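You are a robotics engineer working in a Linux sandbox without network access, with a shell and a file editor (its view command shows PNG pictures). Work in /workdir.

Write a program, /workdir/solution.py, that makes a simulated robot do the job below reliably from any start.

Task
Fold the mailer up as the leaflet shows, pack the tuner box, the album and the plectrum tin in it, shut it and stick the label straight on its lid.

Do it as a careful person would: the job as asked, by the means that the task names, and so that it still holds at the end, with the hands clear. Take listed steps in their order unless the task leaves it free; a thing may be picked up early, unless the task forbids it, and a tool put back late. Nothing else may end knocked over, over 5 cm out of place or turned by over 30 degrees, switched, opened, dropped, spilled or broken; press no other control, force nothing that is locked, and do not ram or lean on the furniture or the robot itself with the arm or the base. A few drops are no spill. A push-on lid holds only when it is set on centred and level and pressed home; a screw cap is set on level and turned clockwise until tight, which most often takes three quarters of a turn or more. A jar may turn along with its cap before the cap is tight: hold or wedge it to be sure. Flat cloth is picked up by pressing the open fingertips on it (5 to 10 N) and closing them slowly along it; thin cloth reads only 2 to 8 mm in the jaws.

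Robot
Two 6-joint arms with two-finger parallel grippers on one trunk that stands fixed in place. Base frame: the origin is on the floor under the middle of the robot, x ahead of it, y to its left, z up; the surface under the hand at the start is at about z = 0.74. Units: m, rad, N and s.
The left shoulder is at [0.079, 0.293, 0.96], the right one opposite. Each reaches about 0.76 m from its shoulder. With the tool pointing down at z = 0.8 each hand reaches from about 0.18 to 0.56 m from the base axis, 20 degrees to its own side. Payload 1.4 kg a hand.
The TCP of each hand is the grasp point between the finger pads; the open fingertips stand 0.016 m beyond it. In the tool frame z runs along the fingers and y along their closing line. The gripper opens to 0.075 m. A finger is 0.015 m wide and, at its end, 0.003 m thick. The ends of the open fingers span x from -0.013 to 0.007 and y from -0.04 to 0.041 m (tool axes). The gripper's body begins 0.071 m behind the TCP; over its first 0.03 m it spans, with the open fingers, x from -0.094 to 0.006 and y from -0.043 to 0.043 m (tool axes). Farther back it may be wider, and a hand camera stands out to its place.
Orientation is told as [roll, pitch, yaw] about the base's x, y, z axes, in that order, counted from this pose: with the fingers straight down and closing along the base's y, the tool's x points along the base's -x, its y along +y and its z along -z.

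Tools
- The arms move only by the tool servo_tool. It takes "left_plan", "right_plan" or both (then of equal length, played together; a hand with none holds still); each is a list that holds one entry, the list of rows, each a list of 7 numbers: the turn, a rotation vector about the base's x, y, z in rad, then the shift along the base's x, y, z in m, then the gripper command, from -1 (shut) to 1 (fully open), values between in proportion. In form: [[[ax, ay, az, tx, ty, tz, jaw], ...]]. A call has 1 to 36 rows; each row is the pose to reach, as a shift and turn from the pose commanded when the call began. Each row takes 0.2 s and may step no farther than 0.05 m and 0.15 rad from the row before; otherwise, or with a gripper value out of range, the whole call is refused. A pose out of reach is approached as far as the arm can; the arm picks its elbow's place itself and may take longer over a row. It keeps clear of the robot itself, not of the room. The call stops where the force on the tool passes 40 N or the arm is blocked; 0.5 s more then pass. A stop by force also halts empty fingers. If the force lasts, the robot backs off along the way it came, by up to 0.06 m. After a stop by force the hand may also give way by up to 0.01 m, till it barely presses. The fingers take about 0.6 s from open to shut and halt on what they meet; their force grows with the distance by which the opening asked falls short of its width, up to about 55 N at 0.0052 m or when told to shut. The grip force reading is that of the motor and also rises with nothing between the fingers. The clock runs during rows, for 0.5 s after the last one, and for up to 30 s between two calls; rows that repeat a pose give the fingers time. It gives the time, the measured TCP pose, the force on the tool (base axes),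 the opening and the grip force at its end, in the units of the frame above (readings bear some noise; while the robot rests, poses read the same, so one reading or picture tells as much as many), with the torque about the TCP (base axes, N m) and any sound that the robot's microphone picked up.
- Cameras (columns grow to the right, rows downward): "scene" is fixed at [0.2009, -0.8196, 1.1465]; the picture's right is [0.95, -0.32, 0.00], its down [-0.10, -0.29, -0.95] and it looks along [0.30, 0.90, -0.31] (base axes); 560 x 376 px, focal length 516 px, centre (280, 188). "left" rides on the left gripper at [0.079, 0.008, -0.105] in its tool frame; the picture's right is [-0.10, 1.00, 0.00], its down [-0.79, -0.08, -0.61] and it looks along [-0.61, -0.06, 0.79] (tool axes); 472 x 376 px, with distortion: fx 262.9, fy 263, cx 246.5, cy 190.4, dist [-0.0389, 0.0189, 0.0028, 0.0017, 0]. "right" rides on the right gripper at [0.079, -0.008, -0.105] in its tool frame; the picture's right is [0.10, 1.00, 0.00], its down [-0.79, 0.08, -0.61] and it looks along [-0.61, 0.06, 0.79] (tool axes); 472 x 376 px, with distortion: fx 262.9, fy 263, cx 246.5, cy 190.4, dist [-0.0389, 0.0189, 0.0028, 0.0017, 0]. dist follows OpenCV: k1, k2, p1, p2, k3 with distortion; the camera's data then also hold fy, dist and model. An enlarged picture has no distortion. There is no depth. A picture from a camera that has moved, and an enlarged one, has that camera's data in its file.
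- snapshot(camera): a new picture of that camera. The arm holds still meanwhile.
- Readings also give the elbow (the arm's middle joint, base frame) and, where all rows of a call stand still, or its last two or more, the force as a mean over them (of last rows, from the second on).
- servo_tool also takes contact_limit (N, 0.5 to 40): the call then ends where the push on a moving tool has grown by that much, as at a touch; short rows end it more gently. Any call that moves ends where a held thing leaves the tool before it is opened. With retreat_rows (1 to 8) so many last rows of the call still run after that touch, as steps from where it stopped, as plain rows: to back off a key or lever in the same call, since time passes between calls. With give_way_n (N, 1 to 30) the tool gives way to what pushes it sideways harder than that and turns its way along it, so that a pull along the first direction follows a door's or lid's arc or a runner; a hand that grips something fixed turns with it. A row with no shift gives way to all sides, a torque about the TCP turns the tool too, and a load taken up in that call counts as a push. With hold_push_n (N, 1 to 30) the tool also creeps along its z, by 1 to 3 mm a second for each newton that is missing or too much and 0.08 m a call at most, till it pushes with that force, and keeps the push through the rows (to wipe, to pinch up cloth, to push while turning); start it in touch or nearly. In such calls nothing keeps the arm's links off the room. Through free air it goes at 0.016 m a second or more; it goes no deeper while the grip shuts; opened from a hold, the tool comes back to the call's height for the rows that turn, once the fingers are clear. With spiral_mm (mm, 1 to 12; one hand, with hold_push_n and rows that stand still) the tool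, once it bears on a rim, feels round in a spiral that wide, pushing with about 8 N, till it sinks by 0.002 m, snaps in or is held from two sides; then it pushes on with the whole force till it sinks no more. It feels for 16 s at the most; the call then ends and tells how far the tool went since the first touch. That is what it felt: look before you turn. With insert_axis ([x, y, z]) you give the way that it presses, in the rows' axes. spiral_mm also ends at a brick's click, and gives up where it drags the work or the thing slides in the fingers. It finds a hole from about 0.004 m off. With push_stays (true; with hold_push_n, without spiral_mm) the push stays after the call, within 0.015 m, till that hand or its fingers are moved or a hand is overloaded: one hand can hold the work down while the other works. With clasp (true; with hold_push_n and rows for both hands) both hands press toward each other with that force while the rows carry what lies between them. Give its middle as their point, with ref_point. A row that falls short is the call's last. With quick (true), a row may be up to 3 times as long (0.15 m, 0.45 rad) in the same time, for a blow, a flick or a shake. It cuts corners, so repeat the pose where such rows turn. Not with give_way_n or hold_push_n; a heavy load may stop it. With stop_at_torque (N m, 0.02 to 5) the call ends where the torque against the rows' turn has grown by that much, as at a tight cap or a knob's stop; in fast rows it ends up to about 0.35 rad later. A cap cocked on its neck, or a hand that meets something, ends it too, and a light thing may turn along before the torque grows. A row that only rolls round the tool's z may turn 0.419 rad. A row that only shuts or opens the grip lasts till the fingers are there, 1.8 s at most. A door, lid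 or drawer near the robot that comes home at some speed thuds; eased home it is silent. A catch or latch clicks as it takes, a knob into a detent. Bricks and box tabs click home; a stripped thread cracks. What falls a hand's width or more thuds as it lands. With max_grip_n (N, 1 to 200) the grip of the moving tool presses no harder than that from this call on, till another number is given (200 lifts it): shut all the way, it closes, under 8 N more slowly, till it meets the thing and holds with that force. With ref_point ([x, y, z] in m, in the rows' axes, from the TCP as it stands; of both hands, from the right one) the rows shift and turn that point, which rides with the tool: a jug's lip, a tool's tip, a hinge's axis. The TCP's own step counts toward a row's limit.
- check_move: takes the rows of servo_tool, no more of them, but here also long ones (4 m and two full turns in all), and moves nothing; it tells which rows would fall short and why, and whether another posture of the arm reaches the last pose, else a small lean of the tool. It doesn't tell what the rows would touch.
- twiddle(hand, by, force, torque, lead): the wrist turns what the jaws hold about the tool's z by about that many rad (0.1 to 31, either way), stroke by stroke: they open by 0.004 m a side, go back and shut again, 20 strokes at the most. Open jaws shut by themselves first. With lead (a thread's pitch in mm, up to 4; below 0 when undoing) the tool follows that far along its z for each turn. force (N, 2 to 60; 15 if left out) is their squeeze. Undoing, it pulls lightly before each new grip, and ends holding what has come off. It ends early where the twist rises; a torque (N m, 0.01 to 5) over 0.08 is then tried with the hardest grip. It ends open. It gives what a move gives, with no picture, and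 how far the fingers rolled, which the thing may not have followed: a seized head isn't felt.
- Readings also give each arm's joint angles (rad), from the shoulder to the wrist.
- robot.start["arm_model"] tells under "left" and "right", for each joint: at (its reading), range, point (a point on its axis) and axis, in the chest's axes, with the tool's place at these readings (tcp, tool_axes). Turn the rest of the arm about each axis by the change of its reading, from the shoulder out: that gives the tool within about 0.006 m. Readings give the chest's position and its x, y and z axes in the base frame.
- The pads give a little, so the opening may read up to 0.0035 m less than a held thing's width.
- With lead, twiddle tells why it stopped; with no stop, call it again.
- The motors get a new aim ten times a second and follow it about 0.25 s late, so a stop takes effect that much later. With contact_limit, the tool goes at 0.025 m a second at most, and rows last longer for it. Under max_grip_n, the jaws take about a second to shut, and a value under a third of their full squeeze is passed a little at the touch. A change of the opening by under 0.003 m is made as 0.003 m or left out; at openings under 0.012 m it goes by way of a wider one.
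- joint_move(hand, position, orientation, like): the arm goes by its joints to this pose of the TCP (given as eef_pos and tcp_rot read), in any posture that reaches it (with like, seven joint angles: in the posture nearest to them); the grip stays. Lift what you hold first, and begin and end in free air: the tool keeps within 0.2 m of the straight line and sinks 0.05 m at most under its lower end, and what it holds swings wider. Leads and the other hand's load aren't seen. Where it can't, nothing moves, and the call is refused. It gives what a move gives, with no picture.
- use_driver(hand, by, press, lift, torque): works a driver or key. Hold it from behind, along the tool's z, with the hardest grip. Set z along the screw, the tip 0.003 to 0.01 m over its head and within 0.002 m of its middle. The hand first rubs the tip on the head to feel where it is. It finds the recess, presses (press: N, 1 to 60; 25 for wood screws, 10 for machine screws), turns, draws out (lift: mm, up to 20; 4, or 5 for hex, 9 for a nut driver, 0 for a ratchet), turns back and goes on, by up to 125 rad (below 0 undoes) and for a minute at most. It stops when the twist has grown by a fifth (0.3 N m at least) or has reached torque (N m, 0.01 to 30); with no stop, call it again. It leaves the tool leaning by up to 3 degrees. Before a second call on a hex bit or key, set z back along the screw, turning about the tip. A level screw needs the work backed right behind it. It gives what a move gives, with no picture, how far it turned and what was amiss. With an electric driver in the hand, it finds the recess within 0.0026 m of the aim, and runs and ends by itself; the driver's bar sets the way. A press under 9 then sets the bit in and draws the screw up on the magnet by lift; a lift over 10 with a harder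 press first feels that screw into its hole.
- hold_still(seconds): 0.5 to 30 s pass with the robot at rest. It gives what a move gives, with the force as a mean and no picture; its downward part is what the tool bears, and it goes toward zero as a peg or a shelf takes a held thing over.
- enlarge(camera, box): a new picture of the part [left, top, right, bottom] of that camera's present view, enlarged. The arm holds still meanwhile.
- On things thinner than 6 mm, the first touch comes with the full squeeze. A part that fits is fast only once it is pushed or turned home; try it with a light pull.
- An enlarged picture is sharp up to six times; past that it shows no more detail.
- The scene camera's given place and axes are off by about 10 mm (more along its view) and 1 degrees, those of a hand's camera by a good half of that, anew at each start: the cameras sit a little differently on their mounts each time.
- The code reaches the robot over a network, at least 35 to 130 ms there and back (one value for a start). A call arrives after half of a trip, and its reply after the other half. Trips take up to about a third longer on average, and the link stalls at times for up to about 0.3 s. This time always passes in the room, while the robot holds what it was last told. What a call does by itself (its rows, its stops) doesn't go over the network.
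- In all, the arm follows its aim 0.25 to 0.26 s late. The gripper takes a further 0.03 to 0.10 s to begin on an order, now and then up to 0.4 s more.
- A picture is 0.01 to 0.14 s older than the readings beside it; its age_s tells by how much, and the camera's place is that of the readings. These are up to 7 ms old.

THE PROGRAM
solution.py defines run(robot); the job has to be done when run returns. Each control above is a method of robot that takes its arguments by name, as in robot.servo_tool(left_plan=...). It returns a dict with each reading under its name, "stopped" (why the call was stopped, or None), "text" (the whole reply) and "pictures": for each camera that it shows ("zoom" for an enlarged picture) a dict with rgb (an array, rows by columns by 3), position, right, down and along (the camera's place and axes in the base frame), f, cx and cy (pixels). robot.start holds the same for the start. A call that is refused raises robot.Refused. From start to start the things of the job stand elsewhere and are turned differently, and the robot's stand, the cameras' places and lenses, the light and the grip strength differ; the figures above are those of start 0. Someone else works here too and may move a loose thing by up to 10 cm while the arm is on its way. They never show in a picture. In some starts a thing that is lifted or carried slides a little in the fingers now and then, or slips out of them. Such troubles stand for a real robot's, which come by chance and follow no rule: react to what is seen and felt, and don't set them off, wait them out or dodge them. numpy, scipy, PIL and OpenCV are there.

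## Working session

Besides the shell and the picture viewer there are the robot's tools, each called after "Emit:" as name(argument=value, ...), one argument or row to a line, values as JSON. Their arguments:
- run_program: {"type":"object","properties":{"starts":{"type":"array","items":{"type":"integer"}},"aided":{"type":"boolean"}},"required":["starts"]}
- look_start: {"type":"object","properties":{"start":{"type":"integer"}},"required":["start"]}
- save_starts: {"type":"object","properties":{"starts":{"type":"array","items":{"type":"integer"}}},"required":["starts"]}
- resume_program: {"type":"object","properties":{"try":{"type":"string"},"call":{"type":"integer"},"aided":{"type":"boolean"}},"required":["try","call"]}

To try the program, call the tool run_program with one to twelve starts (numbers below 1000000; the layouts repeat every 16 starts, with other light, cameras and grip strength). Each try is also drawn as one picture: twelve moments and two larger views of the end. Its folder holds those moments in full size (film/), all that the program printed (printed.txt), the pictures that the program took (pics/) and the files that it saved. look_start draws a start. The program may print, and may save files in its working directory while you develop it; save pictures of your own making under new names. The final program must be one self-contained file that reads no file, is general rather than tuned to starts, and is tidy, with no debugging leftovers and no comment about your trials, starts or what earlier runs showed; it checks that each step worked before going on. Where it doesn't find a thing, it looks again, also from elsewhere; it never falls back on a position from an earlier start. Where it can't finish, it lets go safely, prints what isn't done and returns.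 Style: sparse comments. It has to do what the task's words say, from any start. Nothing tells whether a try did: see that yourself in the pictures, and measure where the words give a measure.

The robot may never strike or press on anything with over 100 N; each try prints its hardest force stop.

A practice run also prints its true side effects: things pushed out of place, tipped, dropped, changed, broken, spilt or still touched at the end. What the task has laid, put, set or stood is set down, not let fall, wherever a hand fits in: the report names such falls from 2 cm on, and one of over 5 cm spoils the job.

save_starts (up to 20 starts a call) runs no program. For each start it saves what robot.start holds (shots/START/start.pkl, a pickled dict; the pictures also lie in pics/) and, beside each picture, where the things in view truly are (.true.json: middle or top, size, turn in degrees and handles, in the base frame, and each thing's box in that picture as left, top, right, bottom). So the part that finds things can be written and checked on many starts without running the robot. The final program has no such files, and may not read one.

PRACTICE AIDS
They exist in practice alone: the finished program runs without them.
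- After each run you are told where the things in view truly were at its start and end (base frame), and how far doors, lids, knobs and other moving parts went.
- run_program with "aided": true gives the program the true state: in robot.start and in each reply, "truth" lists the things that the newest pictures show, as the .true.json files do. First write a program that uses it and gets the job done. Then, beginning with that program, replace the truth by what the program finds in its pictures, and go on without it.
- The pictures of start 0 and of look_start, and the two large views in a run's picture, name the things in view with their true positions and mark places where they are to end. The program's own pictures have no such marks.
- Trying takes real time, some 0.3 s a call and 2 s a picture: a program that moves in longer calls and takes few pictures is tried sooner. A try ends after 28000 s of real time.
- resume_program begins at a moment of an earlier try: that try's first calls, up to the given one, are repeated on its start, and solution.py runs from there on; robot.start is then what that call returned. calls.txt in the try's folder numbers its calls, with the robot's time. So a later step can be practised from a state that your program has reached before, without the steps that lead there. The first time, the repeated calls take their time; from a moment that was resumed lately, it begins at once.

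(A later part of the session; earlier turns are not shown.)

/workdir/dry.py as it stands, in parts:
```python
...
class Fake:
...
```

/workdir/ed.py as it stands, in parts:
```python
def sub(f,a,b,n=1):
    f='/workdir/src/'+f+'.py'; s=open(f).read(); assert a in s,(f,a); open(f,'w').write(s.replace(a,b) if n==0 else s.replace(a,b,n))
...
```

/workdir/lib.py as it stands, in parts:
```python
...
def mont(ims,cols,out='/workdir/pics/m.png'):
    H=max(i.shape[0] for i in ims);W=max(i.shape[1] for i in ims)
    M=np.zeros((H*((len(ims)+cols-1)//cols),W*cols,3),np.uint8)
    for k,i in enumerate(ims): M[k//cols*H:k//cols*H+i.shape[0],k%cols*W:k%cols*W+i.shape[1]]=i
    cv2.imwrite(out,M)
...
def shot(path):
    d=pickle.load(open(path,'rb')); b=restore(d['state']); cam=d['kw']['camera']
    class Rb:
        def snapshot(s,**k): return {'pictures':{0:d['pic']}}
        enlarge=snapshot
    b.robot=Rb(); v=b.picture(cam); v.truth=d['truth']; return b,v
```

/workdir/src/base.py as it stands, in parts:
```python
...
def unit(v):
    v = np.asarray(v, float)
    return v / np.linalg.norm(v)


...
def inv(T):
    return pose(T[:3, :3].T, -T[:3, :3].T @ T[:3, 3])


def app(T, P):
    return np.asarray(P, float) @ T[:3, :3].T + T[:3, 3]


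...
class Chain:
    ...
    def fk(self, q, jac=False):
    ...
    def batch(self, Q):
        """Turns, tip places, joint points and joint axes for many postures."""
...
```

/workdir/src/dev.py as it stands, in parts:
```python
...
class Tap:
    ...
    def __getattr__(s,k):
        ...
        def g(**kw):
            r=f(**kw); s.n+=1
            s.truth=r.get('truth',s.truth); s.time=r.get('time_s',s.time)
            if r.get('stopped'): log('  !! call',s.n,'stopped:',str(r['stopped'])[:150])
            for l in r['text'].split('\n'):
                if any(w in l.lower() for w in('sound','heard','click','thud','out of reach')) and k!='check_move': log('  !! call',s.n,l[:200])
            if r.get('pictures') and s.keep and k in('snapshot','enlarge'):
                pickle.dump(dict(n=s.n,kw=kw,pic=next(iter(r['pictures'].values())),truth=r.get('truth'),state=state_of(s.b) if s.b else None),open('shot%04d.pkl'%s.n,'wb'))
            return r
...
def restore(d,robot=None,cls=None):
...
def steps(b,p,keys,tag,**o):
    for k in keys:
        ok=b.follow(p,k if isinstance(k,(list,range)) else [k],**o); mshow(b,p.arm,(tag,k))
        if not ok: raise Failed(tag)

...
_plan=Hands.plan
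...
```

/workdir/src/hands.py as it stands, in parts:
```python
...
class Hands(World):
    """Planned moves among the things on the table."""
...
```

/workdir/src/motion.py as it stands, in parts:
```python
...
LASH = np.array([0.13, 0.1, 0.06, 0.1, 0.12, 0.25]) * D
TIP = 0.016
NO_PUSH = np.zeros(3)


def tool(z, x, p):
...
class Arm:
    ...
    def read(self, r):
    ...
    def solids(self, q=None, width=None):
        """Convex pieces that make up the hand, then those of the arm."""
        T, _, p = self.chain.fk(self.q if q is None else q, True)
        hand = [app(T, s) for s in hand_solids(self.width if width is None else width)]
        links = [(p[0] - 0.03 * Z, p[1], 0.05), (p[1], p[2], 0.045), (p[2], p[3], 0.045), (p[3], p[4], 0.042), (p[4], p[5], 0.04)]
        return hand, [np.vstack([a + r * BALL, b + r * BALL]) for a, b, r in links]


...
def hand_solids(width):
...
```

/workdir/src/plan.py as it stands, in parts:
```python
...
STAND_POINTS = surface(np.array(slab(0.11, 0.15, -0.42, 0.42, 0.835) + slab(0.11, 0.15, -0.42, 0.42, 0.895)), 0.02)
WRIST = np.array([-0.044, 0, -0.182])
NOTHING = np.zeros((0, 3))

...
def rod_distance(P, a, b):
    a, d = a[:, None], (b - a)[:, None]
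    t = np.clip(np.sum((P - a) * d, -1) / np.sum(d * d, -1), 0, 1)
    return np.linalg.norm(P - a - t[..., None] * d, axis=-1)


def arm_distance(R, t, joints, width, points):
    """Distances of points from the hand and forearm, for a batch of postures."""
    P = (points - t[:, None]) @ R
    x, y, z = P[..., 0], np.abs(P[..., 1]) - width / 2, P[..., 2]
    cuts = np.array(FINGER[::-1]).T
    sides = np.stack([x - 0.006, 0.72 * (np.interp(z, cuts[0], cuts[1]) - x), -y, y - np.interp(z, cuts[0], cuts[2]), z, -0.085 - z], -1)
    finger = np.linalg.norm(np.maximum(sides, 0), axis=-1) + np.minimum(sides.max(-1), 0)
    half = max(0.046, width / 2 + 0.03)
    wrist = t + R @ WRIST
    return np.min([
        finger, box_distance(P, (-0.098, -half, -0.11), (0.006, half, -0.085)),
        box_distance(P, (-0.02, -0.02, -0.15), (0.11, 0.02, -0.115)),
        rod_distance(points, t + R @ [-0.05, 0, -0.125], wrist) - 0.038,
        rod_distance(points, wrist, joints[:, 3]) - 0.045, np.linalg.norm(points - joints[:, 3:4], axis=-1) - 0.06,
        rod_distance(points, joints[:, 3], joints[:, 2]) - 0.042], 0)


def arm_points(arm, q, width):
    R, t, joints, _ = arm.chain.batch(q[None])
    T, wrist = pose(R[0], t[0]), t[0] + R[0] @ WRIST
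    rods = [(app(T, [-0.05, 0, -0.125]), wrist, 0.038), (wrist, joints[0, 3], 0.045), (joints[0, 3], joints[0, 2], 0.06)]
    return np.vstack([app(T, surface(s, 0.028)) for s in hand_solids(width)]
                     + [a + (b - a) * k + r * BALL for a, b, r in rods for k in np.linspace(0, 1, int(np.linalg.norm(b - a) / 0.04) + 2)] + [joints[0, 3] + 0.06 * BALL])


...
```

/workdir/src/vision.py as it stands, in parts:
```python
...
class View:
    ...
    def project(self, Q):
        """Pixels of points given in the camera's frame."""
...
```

View /tmp/m.png

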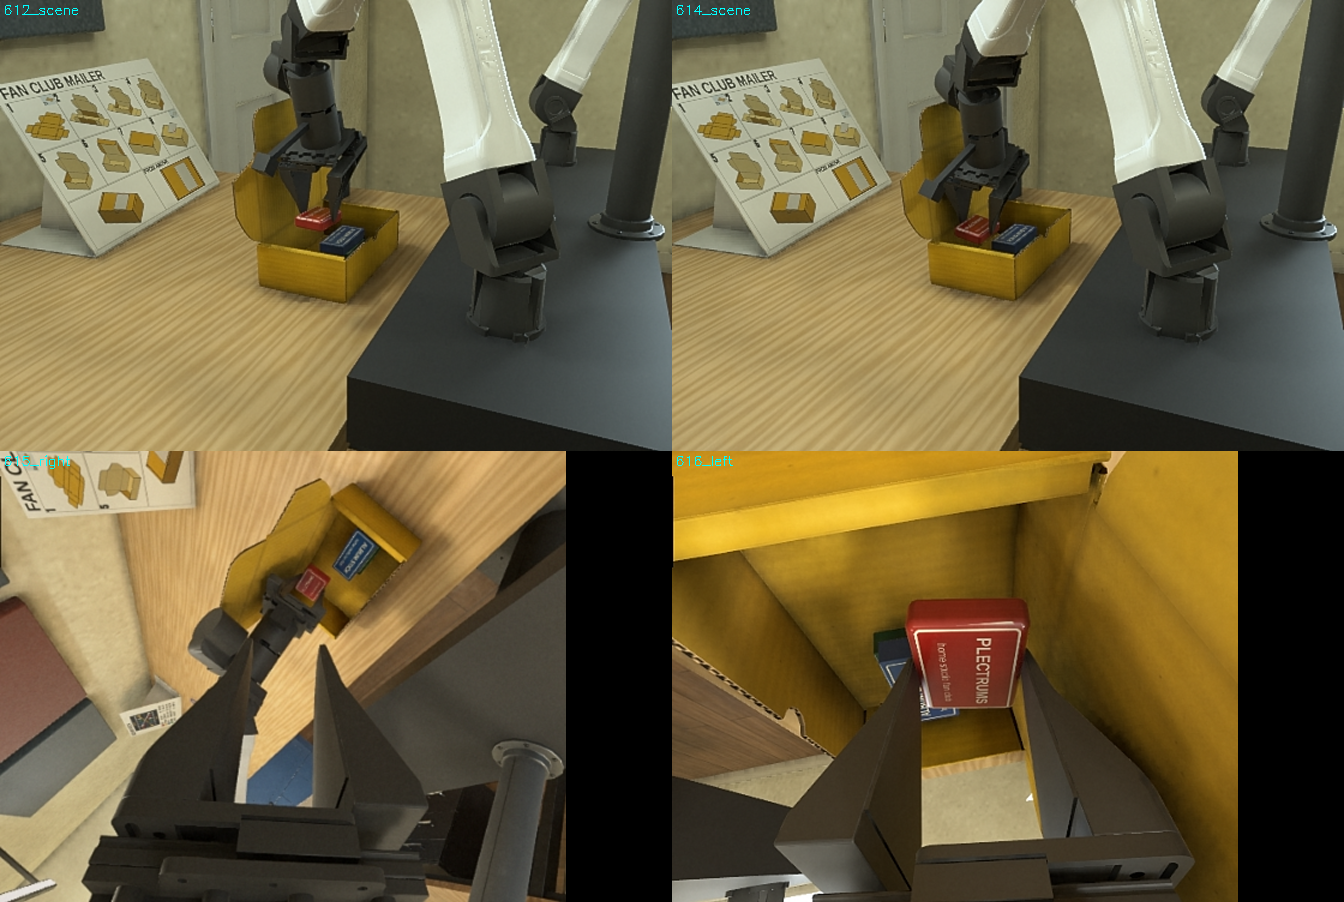

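```bash
cd /workdir && cat lib.py | head -50; ls runs/081_start3/*.pkl
```

```text
import pickle,glob,os,sys,json,time
for _n in open('/workdir/srcs').read().split(): exec(open('/workdir/'+_n).read())
np.set_printoptions(suppress=True,linewidth=200,precision=2)
def log(*a): print(*a)
def draw(view,C,angles,sc=1):
    im=cv2.resize(view.rgb[:,:,::-1],None,fx=sc,fy=sc,interpolation=cv2.INTER_CUBIC)
    n,at,px,nm=visible_edges(view,frames(C,angles))
    for p in px: cv2.circle(im,tuple(np.round((p+0.5)*sc-0.5).astype(int).tolist()),1,(255,0,0),-1)
    return im
def mont(ims,cols,out='/workdir/pics/m.png'):
    H=max(i.shape[0] for i in ims);W=max(i.shape[1] for i in ims)
    M=np.zeros((H*((len(ims)+cols-1)//cols),W*cols,3),np.uint8)
    for k,i in enumerate(ims): M[k//cols*H:k//cols*H+i.shape[0],k%cols*W:k%cols*W+i.shape[1]]=i
    cv2.imwrite(out,M)
def sketch(items,M,views=('top','side','front'),S=900,W=400,H=380,label=''):
    """items: list of ('arm',arm,q,width) / ('box',M,angles) / ('pts',P)"""
    out=[]
    for vw in views:
        A={'top':np.array([[0,-1,0],[-1,0,0]]),'side':np.array([[1,0,0],[0,0,-1]]),'front':np.array([[0,-1,0],[0,0,-1]])}[vw]
        c={'top':[0.04,0,0],'side':[0.03,0,0.16],'front':[0,0,0.16]}[vw]
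        im=np.full((H,W,3),255,np.uint8)
        px=lambda P:np.round(((app(inv(M),P)-c)@A.T*S+[W/2,H/2])*16).astype(np.int32)
        for it in items:
            if it[0]=='box':
                for n,T in panel_poses(it[2]).items():
                    o=PANELS[n][3]; cv2.polylines(im,[px(app(it[1]@T,np.c_[o,0*o[:,0]+MID]))],True,(0,140,200),1,cv2.LINE_AA,4)
            elif it[0]=='pts':
                for p in px(it[1]): cv2.circle(im,tuple((p//16).tolist()),0,(90,90,90),-1)
            else:
                h,l=it[1].solids(it[2],it[3])
                for s in h+l[2:]: cv2.polylines(im,[cv2.convexHull(px(s))],True,(200,0,0) if it[1].side>0 else (0,130,0),1,cv2.LINE_AA,4)
        cv2.putText(im,label,(3,14),0,0.45,(0,0,0)); cv2.rectangle(im,(0,0),(W-1,H-1),(150,150,150)); out.append(im)
    return out
def offline(start=3):
    class Rb: pass
    r=Rb(); r.start=pickle.load(open(f'/workdir/shots/{start}/start.pkl','rb'))
    return globals().get('Job',World)(r)
def pshow(p,M):
    for a,T,c,q in zip(p.aims,p.poses,p.costs,p.Q):
        R=M[:3,:3].T@T[:3,:3]
        print('  at',(app(inv(M),a.at)*1000).round(0),'z',R[:,2],'x',R[:,0],'cost %.1f'%c,'q',(q/D).round(0))
def shot(path):
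    d=pickle.load(open(path,'rb')); b=restore(d['state']); cam=d['kw']['camera']
    class Rb:
        def snapshot(s,**k): return {'pictures':{0:d['pic']}}
        enlarge=snapshot
    b.robot=Rb(); v=b.picture(cam); v.truth=d['truth']; return b,v
runs/081_start3/shot0545.pkl
runs/081_start3/shot0557.pkl
runs/081_start3/shot0559.pkl
runs/081_start3/shot0560.pkl
runs/081_start3/shot0561.pkl
```

```bash
cd /workdir && cat > /tmp/h.py <<'E'
exec(open('/workdir/lib.py').read())
import pickle
ims=[]
def show(f,hand,r=0.035,L=(0.0,0.03,0.06,0.09)):
    b,v=shot(f); a=b.arms[hand]; T,J,p=a.chain.fk(a.q,True); ax=J[3:,4]
    print('p4-p3',app(inv(T),p[4])*1000,app(inv(T),p[3])*1000,app(inv(T),p[5])*1000,'axis5',T[:3,:3].T@ax,'base',ax, np.linalg.norm(p[4]-p[3]),(p[4]-p[3])@ax)
    sc=5; im=cv2.resize(v.rgb[:,:,::-1],None,fx=sc,fy=sc,interpolation=cv2.INTER_CUBIC)
    px=lambda P:np.round((v.project(app(inv(v.T),np.atleast_2d(P)))+0.5)*sc).astype(np.int32)
    w=app(T,WRIST); e1=unit(np.cross(ax,Z)); e2=np.cross(ax,e1); t=np.linspace(0,6.3,40)[:,None]
    s=np.sign(ax@(w-p[2]))
    for l in L: cv2.polylines(im,[px(w+s*l*ax+r*(np.cos(t)*e1+np.sin(t)*e2))],True,(0,0,255) if l else (0,255,0),1)
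    for q in (p[3],p[4],p[5],w): cv2.circle(im,tuple(px(q)[0].tolist()),4,(255,0,0),-1)
    c=px(w)[0]; c=np.maximum(c,[330,280]); print(s)
    ims.append(im[c[1]-280:c[1]+280,c[0]-330:c[0]+330].copy())
show('/workdir/runs/081_start3/shot0559.pkl','left'); show('/workdir/runs/081_start3/shot0560.pkl','left')
mont(ims,2,'/tmp/m.png')
E
python3 /tmp/h.py
```

```text
p4-p3 [ -69.06   30.49 -182.24] [ -57.22  -10.83 -254.28] [ -44.05   -0.05 -146.96] axis5 [-0.63  0.77  0.  ] base [ 0.74 -0.61  0.3 ] 0.08389070270298127 0.03947372514848712
1.0
p4-p3 [ -69.06   30.49 -182.24] [ -57.22  -10.83 -254.28] [ -44.05   -0.05 -146.96] axis5 [-0.63  0.77  0.  ] base [ 0.74 -0.61  0.3 ] 0.08389070270298127 0.03947372514848712
1.0
```

View /tmp/m.png

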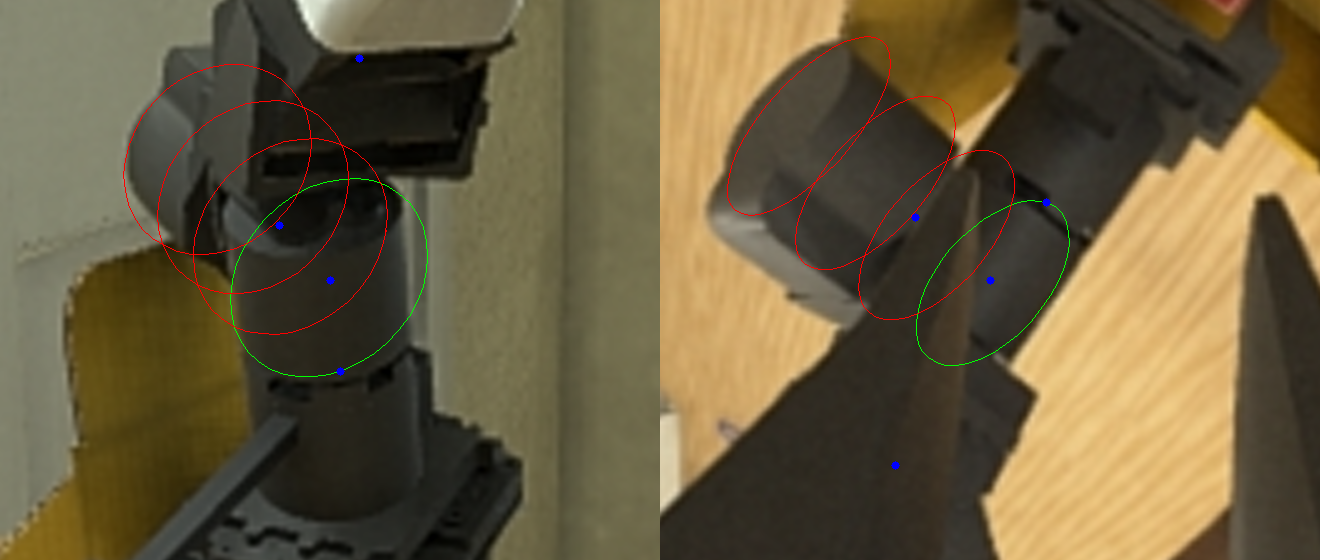

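```bash
cd /workdir && cat dry.py; cat ed.py; ls runs/078_start3 | grep -v "pkl\|state"; sed -n 556,558p runs/078_start3/calls.txt | cut -c1-200
```

```text
"""dry.py exp.py state : runs the program with a perfect, blind robot"""
exec(open('/workdir/lib.py').read())
class Fake:
    n=0; time=0; truth=[]; start={}
    class Refused(Exception): pass
    def hold_still(s,**k): return {}
    def check_move(s,**k): return {'text':''}
TRACK=[]
def _fsend(b,rows,**o):
    for h,p in rows.items():
        a=b.arms[h]; a.cmd=a.reported=p[-1][0]; a.q=a.q_goal; a.at=a.goal; a.width=max(p[-1][1],getattr(b,'fake_width',0.0025)); a.force=-a.push
    b.robot.time+=0.2*len(p)+0.7; b.clicks+=1
    TRACK.append((b.left.q,b.left.width,b.right.q,b.right.width,b.M,dict(b.angles)))
    return True
Body.send=_fsend
class FakeFit:
    share=0.8; support=dict.fromkeys(NAMES,0.8); doubt=dict.fromkeys(NAMES,0.01)
World.look=lambda b,*a,**k:FakeFit
Hands.sight=lambda b,arm:b.M
def zoom(*a,**k): pass
def tshow(*a,**k): pass
def mshow(*a,**k): pass
def save(*a,**k): pass
_log=log
def log(*a):
    if a and str(a[0])=='   travel' and a[3]>0.008: return
    _log(*a)
if __name__=='__main__':
    exec(open(sys.argv[1]).read())
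    def begin(robot):
        b=restore(pickle.load(open(sys.argv[2],'rb'))); b.robot=robot; return b
    t=time.time(); r=Fake(); run(r); print('dry ok: cpu %.0f s, robot %.0f s'%(time.time()-t,r.time))
def sub(f,a,b,n=1):
    f='/workdir/src/'+f+'.py'; s=open(f).read(); assert a in s,(f,a); open(f,'w').write(s.replace(a,b) if n==0 else s.replace(a,b,n))
def swap(f,start,end,new):
    f='/workdir/src/'+f+'.py'; s=open(f).read(); a=s.index(start); b=s.index(end,a+1) if end else len(s); open(f,'w').write(s[:a]+new+s[b:])
calls.txt
film
film.png
log.txt
pics
printed.txt
solution.py
trace.txt
556 1163.0 s servo_tool
557 1163.8 s servo_tool
558 1164.6 s servo_tool
```

```bash
cd /workdir && python3 - <<'E'
exec(open('ed.py').read())
sub('plan','''    wrist = t + R @ WRIST
    return np.min([''','''    wrist = t + R @ WRIST
    motor = wrist + MOTOR * (joints[:, 4] - wrist)
    return np.min([''')
sub('plan','''        rod_distance(points, joints[:, 3], joints[:, 2]) - 0.042], 0)''','''        rod_distance(points, wrist, motor) - 0.041, rod_distance(points, joints[:, 3], joints[:, 2]) - 0.042], 0)''')
sub('plan','''(joints[0, 3], joints[0, 2], 0.06)]''','''(joints[0, 3], joints[0, 2], 0.06),
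            (wrist, wrist + MOTOR * (joints[0, 4] - wrist), 0.041)]''')
sub('motion','''(p[3], p[4], 0.042), (p[4], p[5], 0.04)]''','''(p[3], motor, 0.042), (motor, p[5], 0.04)]''')
sub('motion','''        hand = [app(T, s) for s in hand_solids(self.width if width is None else width)]
''','''        hand = [app(T, s) for s in hand_solids(self.width if width is None else width)]
        motor = app(T, WRIST) + MOTOR * (p[4] - app(T, WRIST))
''')
sub('plan','''WRIST = np.array([-0.044, 0, -0.182])
''','')
sub('motion','''TIP = 0.016
''','''TIP = 0.016
WRIST = np.array([-0.044, 0, -0.182])
MOTOR = 1.8  # how far the wrist's motor stands out, in lengths of its bracket
''')
sub('dev',"'out of reach'))","'out of reach','leant'))")
E
cat > /tmp/cmp.py <<'E'
import sys
exec(open('/workdir/dry.py').read().split("if __name__")[0])
MOTOR=float(sys.argv[1]); run=sys.argv[2]; ks=list(map(int,sys.argv[3].split(',')))
def log(*a): pass
def lp(b,arm,choices,smooth):
    p=_plan(b,arm,choices,smooth); who=sys._getframe(1).f_code.co_name
    R,t,j,_=arm.chain.batch(p.Q); w=t+R@WRIST; m=w+1.8*(j[:,4]-w)
    c=[rod_distance(a.things,w[k:k+1],m[k:k+1]).min()-0.041 if len(a.things) else 1 for k,a in enumerate(p.aims)]
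    print(' ',who,arm.name[0],'ch',p.choice,'cost',int(max(p.costs)),'motor %d'%(min(c)*1000),'q',(p.Q[len(p.Q)//2]/D).round().astype(int)); return p
Hands.plan=lp
for k in ks:
    b=restore(pickle.load(open('/workdir/runs/%s/s%02d.state'%(run,k),'rb'))); b.robot=Fake(); what,step,*args=b.steps()[k]; print(k,what)
    try: step(*args)
    except Failed as e: print('  failed',e)
    except AttributeError as e: print('  stop')
E
(python3 /tmp/cmp.py 0.01 078_start12 3,4,5,6,7,8,9,13,14,15,17 > /tmp/a.txt &  python3 /tmp/cmp.py 1.8 078_start12 3,4,5,6,7,8,9,13,14,15,17 > /tmp/b.txt; wait); paste /tmp/a.txt /tmp/b.txt | sed 's/  */ /g; s/\t [a-z_]* / | /'
```

```text
3 raise the front wall	3 raise the front wall
 prise_plan r ch 1 cost 3 motor 237 q [ 49 43 99 49 80 -40] | r ch 1 cost 3 motor 237 q [ 49 43 99 49 80 -40]
 front_plan r ch 1 cost 6 motor 106 q [ 51 14 133 8 89 -40] | r ch 1 cost 6 motor 106 q [ 51 14 133 8 89 -40]
 failed a flap's edge was not caught | a flap's edge was not caught
4 raise the back wall	4 raise the back wall
 steady_plan r ch 1 cost 0 motor 124 q [ 47 21 125 20 80 -41] | r ch 1 cost 0 motor 124 q [ 47 21 125 20 80 -41]
 back_plan l ch 0 cost 44 motor 93 q [ 8 16 136 -3 32 -71] | l ch 0 cost 44 motor 93 q [ 8 16 136 -3 32 -71]
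 plan_hold r ch 0 cost 5 motor -19 q [ 50 38 108 15 87 -54] | r ch 0 cost 46 motor 0 q [ 50 34 120 -7 98 -4]
 steady_plan r ch 1 cost 0 motor 124 q [ 47 25 119 23 80 -38] | r ch 1 cost 0 motor 124 q [ 47 25 119 23 80 -38]
5 fold the front ears in	5 fold the front ears in
 steady_plan r ch 1 cost 0 motor 61 q [ 49 25 120 20 83 -31] | r ch 1 cost 0 motor 61 q [ 49 25 120 20 83 -31]
 front_ear_plan r ch 0 cost 59 motor -15 q [ 33 25 119 30 96 55] | r ch 0 cost 59 motor 10 q [ 35 23 123 26 101 59]
 front_ear_plan l ch 0 cost 32 motor -22 q [ 28 26 118 29 94 44] | l ch 0 cost 42 motor 8 q [ 25 23 123 22 88 44]
 front_ear_plan r ch 0 cost 59 motor -15 q [ 33 25 119 30 96 56] | r ch 0 cost 87 motor 10 q [ 35 23 123 26 101 59]
6 fold the left back ear in	6 fold the left back ear in
 back_ear_plan l ch 0 cost 2 motor 48 q [ 6 29 129 -1 59 52] | l ch 0 cost 2 motor 48 q [ 6 29 129 -1 59 52]
 plan_hold r ch 2 cost 0 motor -17 q [ 33 40 105 26 66 -62] | r ch 1 cost 0 motor 17 q [ 34 34 120 -1 69 -17]
7 fold the right back ear in	7 fold the right back ear in
 back_ear_plan r ch 0 cost 0 motor 39 q [ 13 30 123 3 62 52] | r ch 0 cost 0 motor 39 q [ 13 30 123 3 62 52]
 plan_hold l ch 0 cost 0 motor 38 q [ 33 33 122 0 76 9] | l ch 1 cost 0 motor 36 q [ 30 32 123 2 78 10]
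8 lock the left side	8 lock the left side
 upright_plan l ch 1 cost 0 motor 105 q [ -3 43 100 45 30 89] | l ch 1 cost 0 motor 105 q [ -3 43 100 45 30 89]
 side_plan l ch 1 cost 4 motor 5 q [ 19 12 138 0 72 30] | l ch 1 cost 6 motor 10 q [ 19 12 138 0 72 30]
 steady_plan r ch 0 cost 0 motor 53 q [ 45 20 131 4 71 -43] | r ch 0 cost 2 motor 53 q [ 44 19 135 -2 69 -44]
9 lock the right side	9 lock the right side
 steady_plan r ch 1 cost 0 motor 46 q [ 46 23 122 23 78 -45] | r ch 1 cost 0 motor 46 q [ 46 23 122 23 78 -45]
 side_plan r ch 0 cost 6 motor 7 q [ 25 11 140 -4 78 38] | r ch 0 cost 7 motor 9 q [ 25 11 140 -4 78 38]
 steady_plan l ch 2 cost 0 motor 40 q [ 38 21 129 12 65 -52] | l ch 2 cost 3 motor 40 q [ 36 20 133 6 60 -53]
13 fold the tuck flap and the left wing	13 fold the tuck flap and the left wing
 tuck_plan l ch 0 cost 6 motor 88 q [ 9 17 147 -61 22 -83] | l ch 0 cost 6 motor 88 q [ 9 17 147 -61 22 -83]
 wing_plan l ch 1 cost 1 motor 81 q [ 1 40 103 40 35 90] | l ch 1 cost 1 motor 81 q [ 1 40 103 40 35 90]
 steady_plan r ch 1 cost 0 motor 52 q [ 46 28 115 25 79 -42] | r ch 1 cost 0 motor 52 q [ 46 28 115 25 79 -42]
 tuck_plan l ch 0 cost 6 motor 88 q [ 9 17 147 -61 22 -83] | l ch 0 cost 6 motor 88 q [ 9 17 147 -61 22 -83]
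 wing_plan l ch 1 cost 0 motor 75 q [ 1 40 103 40 35 90] | l ch 1 cost 0 motor 75 q [ 1 40 103 40 35 90]
14 fold the right wing	14 fold the right wing
 tuck_plan r ch 0 cost 9 motor 88 q [ 17 17 150 -69 35 -77] | r ch 0 cost 9 motor 88 q [ 17 17 150 -69 35 -77]
 wing_plan r ch 0 cost 5 motor 71 q [ 6 33 117 18 36 107] | r ch 0 cost 5 motor 71 q [ 6 33 117 18 36 107]
 steady_plan l ch 3 cost 0 motor -9 q [ 40 24 121 25 77 -53] | l ch 2 cost 7 motor 11 q [ 38 19 133 7 69 -52]
 wing_plan r ch 0 cost 5 motor 71 q [ 6 33 117 18 36 107] | r ch 0 cost 5 motor 71 q [ 6 33 117 18 36 107]
15 shut the lid	15 shut the lid
 stop_plan r ch 0 cost 0 motor 57 q [21 72 55 50 42 -7] | r ch 0 cost 0 motor 57 q [21 72 55 50 42 -7]
 close_plan l ch 1 cost 0 motor 132 q [ 45 18 111 29 81 -47] | l ch 1 cost 0 motor 132 q [ 45 18 111 29 81 -47]
 stop_plan r ch 0 cost 0 motor 57 q [21 72 55 50 42 -7] | r ch 0 cost 0 motor 57 q [21 72 55 50 42 -7]
 stop_plan l ch 0 cost 0 motor 58 q [ 18 73 54 55 39 -18] | l ch 0 cost 0 motor 58 q [ 18 73 54 55 39 -18]
 close_plan r ch 0 cost 0 motor 132 q [ 49 23 104 30 84 -40] | r ch 0 cost 0 motor 132 q [ 49 23 104 30 84 -40]
 stop_plan l ch 0 cost 0 motor 58 q [ 18 73 54 55 39 -18] | l ch 0 cost 0 motor 58 q [ 18 73 54 55 39 -18]
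 dab_plan l ch 0 cost 0 motor 150 q [45 35 95 43 86 0] | l ch 0 cost 0 motor 150 q [45 35 95 43 86 0]
17 smooth the label	17 smooth the label
 dab_plan r ch 1 cost 0 motor 139 q [39 47 74 51 97 41] | r ch 1 cost 0 motor 139 q [39 47 74 51 97 41]
 dab_plan r ch 1 cost 0 motor 139 q [39 47 74 51 97 41] | r ch 1 cost 0 motor 139 q [39 47 74 51 97 41]
```

```bash
cd /workdir && for r in 078_start11 078_start12 078_start5; do grep -E "'tuck': (1[0-9][0-9])" runs/$r/trace.txt | head -1 | sed 's/cmd \[[^]]*\]//; s/  */ /g' | cut -c1-420; done; sed -n '/^def visible_edges/,/^def find_steps/p' src/vision.py
```

```text
566 l goal [ 86.9 68.1 173.1] at [ 81.8 61.3 176.4] push [0. 0. 0.] F [-3.7 -3.1 2.1] w 0.0028 q [ 9.5 42. 138.5 -88.2 15.3 -106.4] {'front': 88.1, 'wing_l': -1.7, 'inner_r': 99.5, 'top_r': 79.7, 'outer_r': 89.6, 'tuck': 117.5, 'lid': -9.0, 'top_l': 79.7, 'bear_l': 89.6, 'back': 86.4, 'inner_l': 99.5}
571 l goal [ 86.9 68.1 173.1] at [ 83.7 63.7 176.3] push [0. 0. 0.] F [-3.7 -1.8 4. ] w 0.0029 q [ 8.4 41.6 137.4 -85.1 15.9 -108.6] {'fear_r': 89.6, 'wing_l': -1.3, 'front': 88.6, 'inner_r': 99.7, 'top_r': 79.6, 'outer_r': 89.6, 'tuck': 119.6, 'lid': -10.4, 'bear_r': 89.6, 'top_l': 80.4, 'back': np.float64(85.7)}
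574 l goal [ 86.9 68.1 173.1] at [ 83.3 66.5 173. ] push [0. 0. 0.] F [-3.5 -2.3 2.3] w 0.0027 q [ 8.6 43.2 137.5 -88.9 15.8 -105.3] {'fear_r': 89.6, 'wing_l': 1.5, 'front': 89.4, 'inner_r': 99.6, 'top_r': 79.6, 'outer_r': 89.6, 'tuck': 121.9, 'lid': -12.1, 'bear_r': 89.6, 'top_l': 81.0, 'back': np.float64(84.8)}
def visible_edges(view, F, which=None):
    """Where a camera should see card end: panel, place on it, pixel, and the normal there that leads off the card."""
    i = np.arange(len(RIM_PANEL)) if which is None else np.flatnonzero(which[RIM_PANEL])
    eyes = -np.einsum("pji,pj->pi", F[:, :3, :3], F[:, :3, 3])
    sight = eyes[RIM_PANEL[i]] - RIM_AT[i]
    sight /= np.linalg.norm(sight, axis=1)[:, None]
    cut = RIM_CUT[i] & (np.sum(sight * RIM_OUT[i], 1) > 0.2)
    face = np.r_[np.sign(sight[:, 2]), -np.sign(sight[cut, 2])]
    i, keep, cut = np.r_[i, i[cut]], np.r_[cut | (np.abs(sight[:, 2]) > 0.1), cut[cut]], np.r_[cut, cut[cut]]
    panel, at = RIM_PANEL[i], RIM_AT[i] + MID * face[:, None] * Z
    Q = each(F[panel], at)
    px = view.project(Q)
    keep &= (Q[:, 2] > 0.03) & view.free(px)
    i, panel, at, Q, px, face, cut = [a[keep] for a in (i, panel, at, Q, px, face, cut)]
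    if not len(i):
        return panel, at, px, px
    ray = Q @ F[:, :3, :3]
    t = (MID - eyes[:, 2:]) / (ray[..., 2] + 1e-12)
    hit = eyes[:, None] + t[..., None] * ray
    hit[..., 2] = 1
    hidden = (t > 0) & ((1 - t) * np.linalg.norm(Q, axis=1) > 0.0025) & ((hit @ BOUNDS.transpose(0, 2, 1)).max(2) < 0)
    hidden[panel, np.arange(len(panel))] = False
    along = view.project(each(F[panel], at + 1e-4 * RIM_ALONG[i])) - px
    off = view.project(each(F[panel], at + 1e-4 * np.where(cut[:, None], -face[:, None] * Z, RIM_OUT[i]))) - px
    normal = np.c_[along[:, 1], -along[:, 0]] / (np.linalg.norm(along, axis=1)[:, None] + 1e-12)
    normal *= np.sign(np.sum(normal * off, 1))[:, None]
    mask, step = silhouette(view, F), (2 + 0.002 * view.f[0] / Q[:, 2:]) * normal
    keep = ~hidden.any(0) & (view.sample(mask, px - step) > 0) & (cut | (view.sample(mask, px + step) == 0))
    return panel[keep], at[keep], px[keep], normal[keep]


def find_steps(view, px, normal, reach, tone=None):
```

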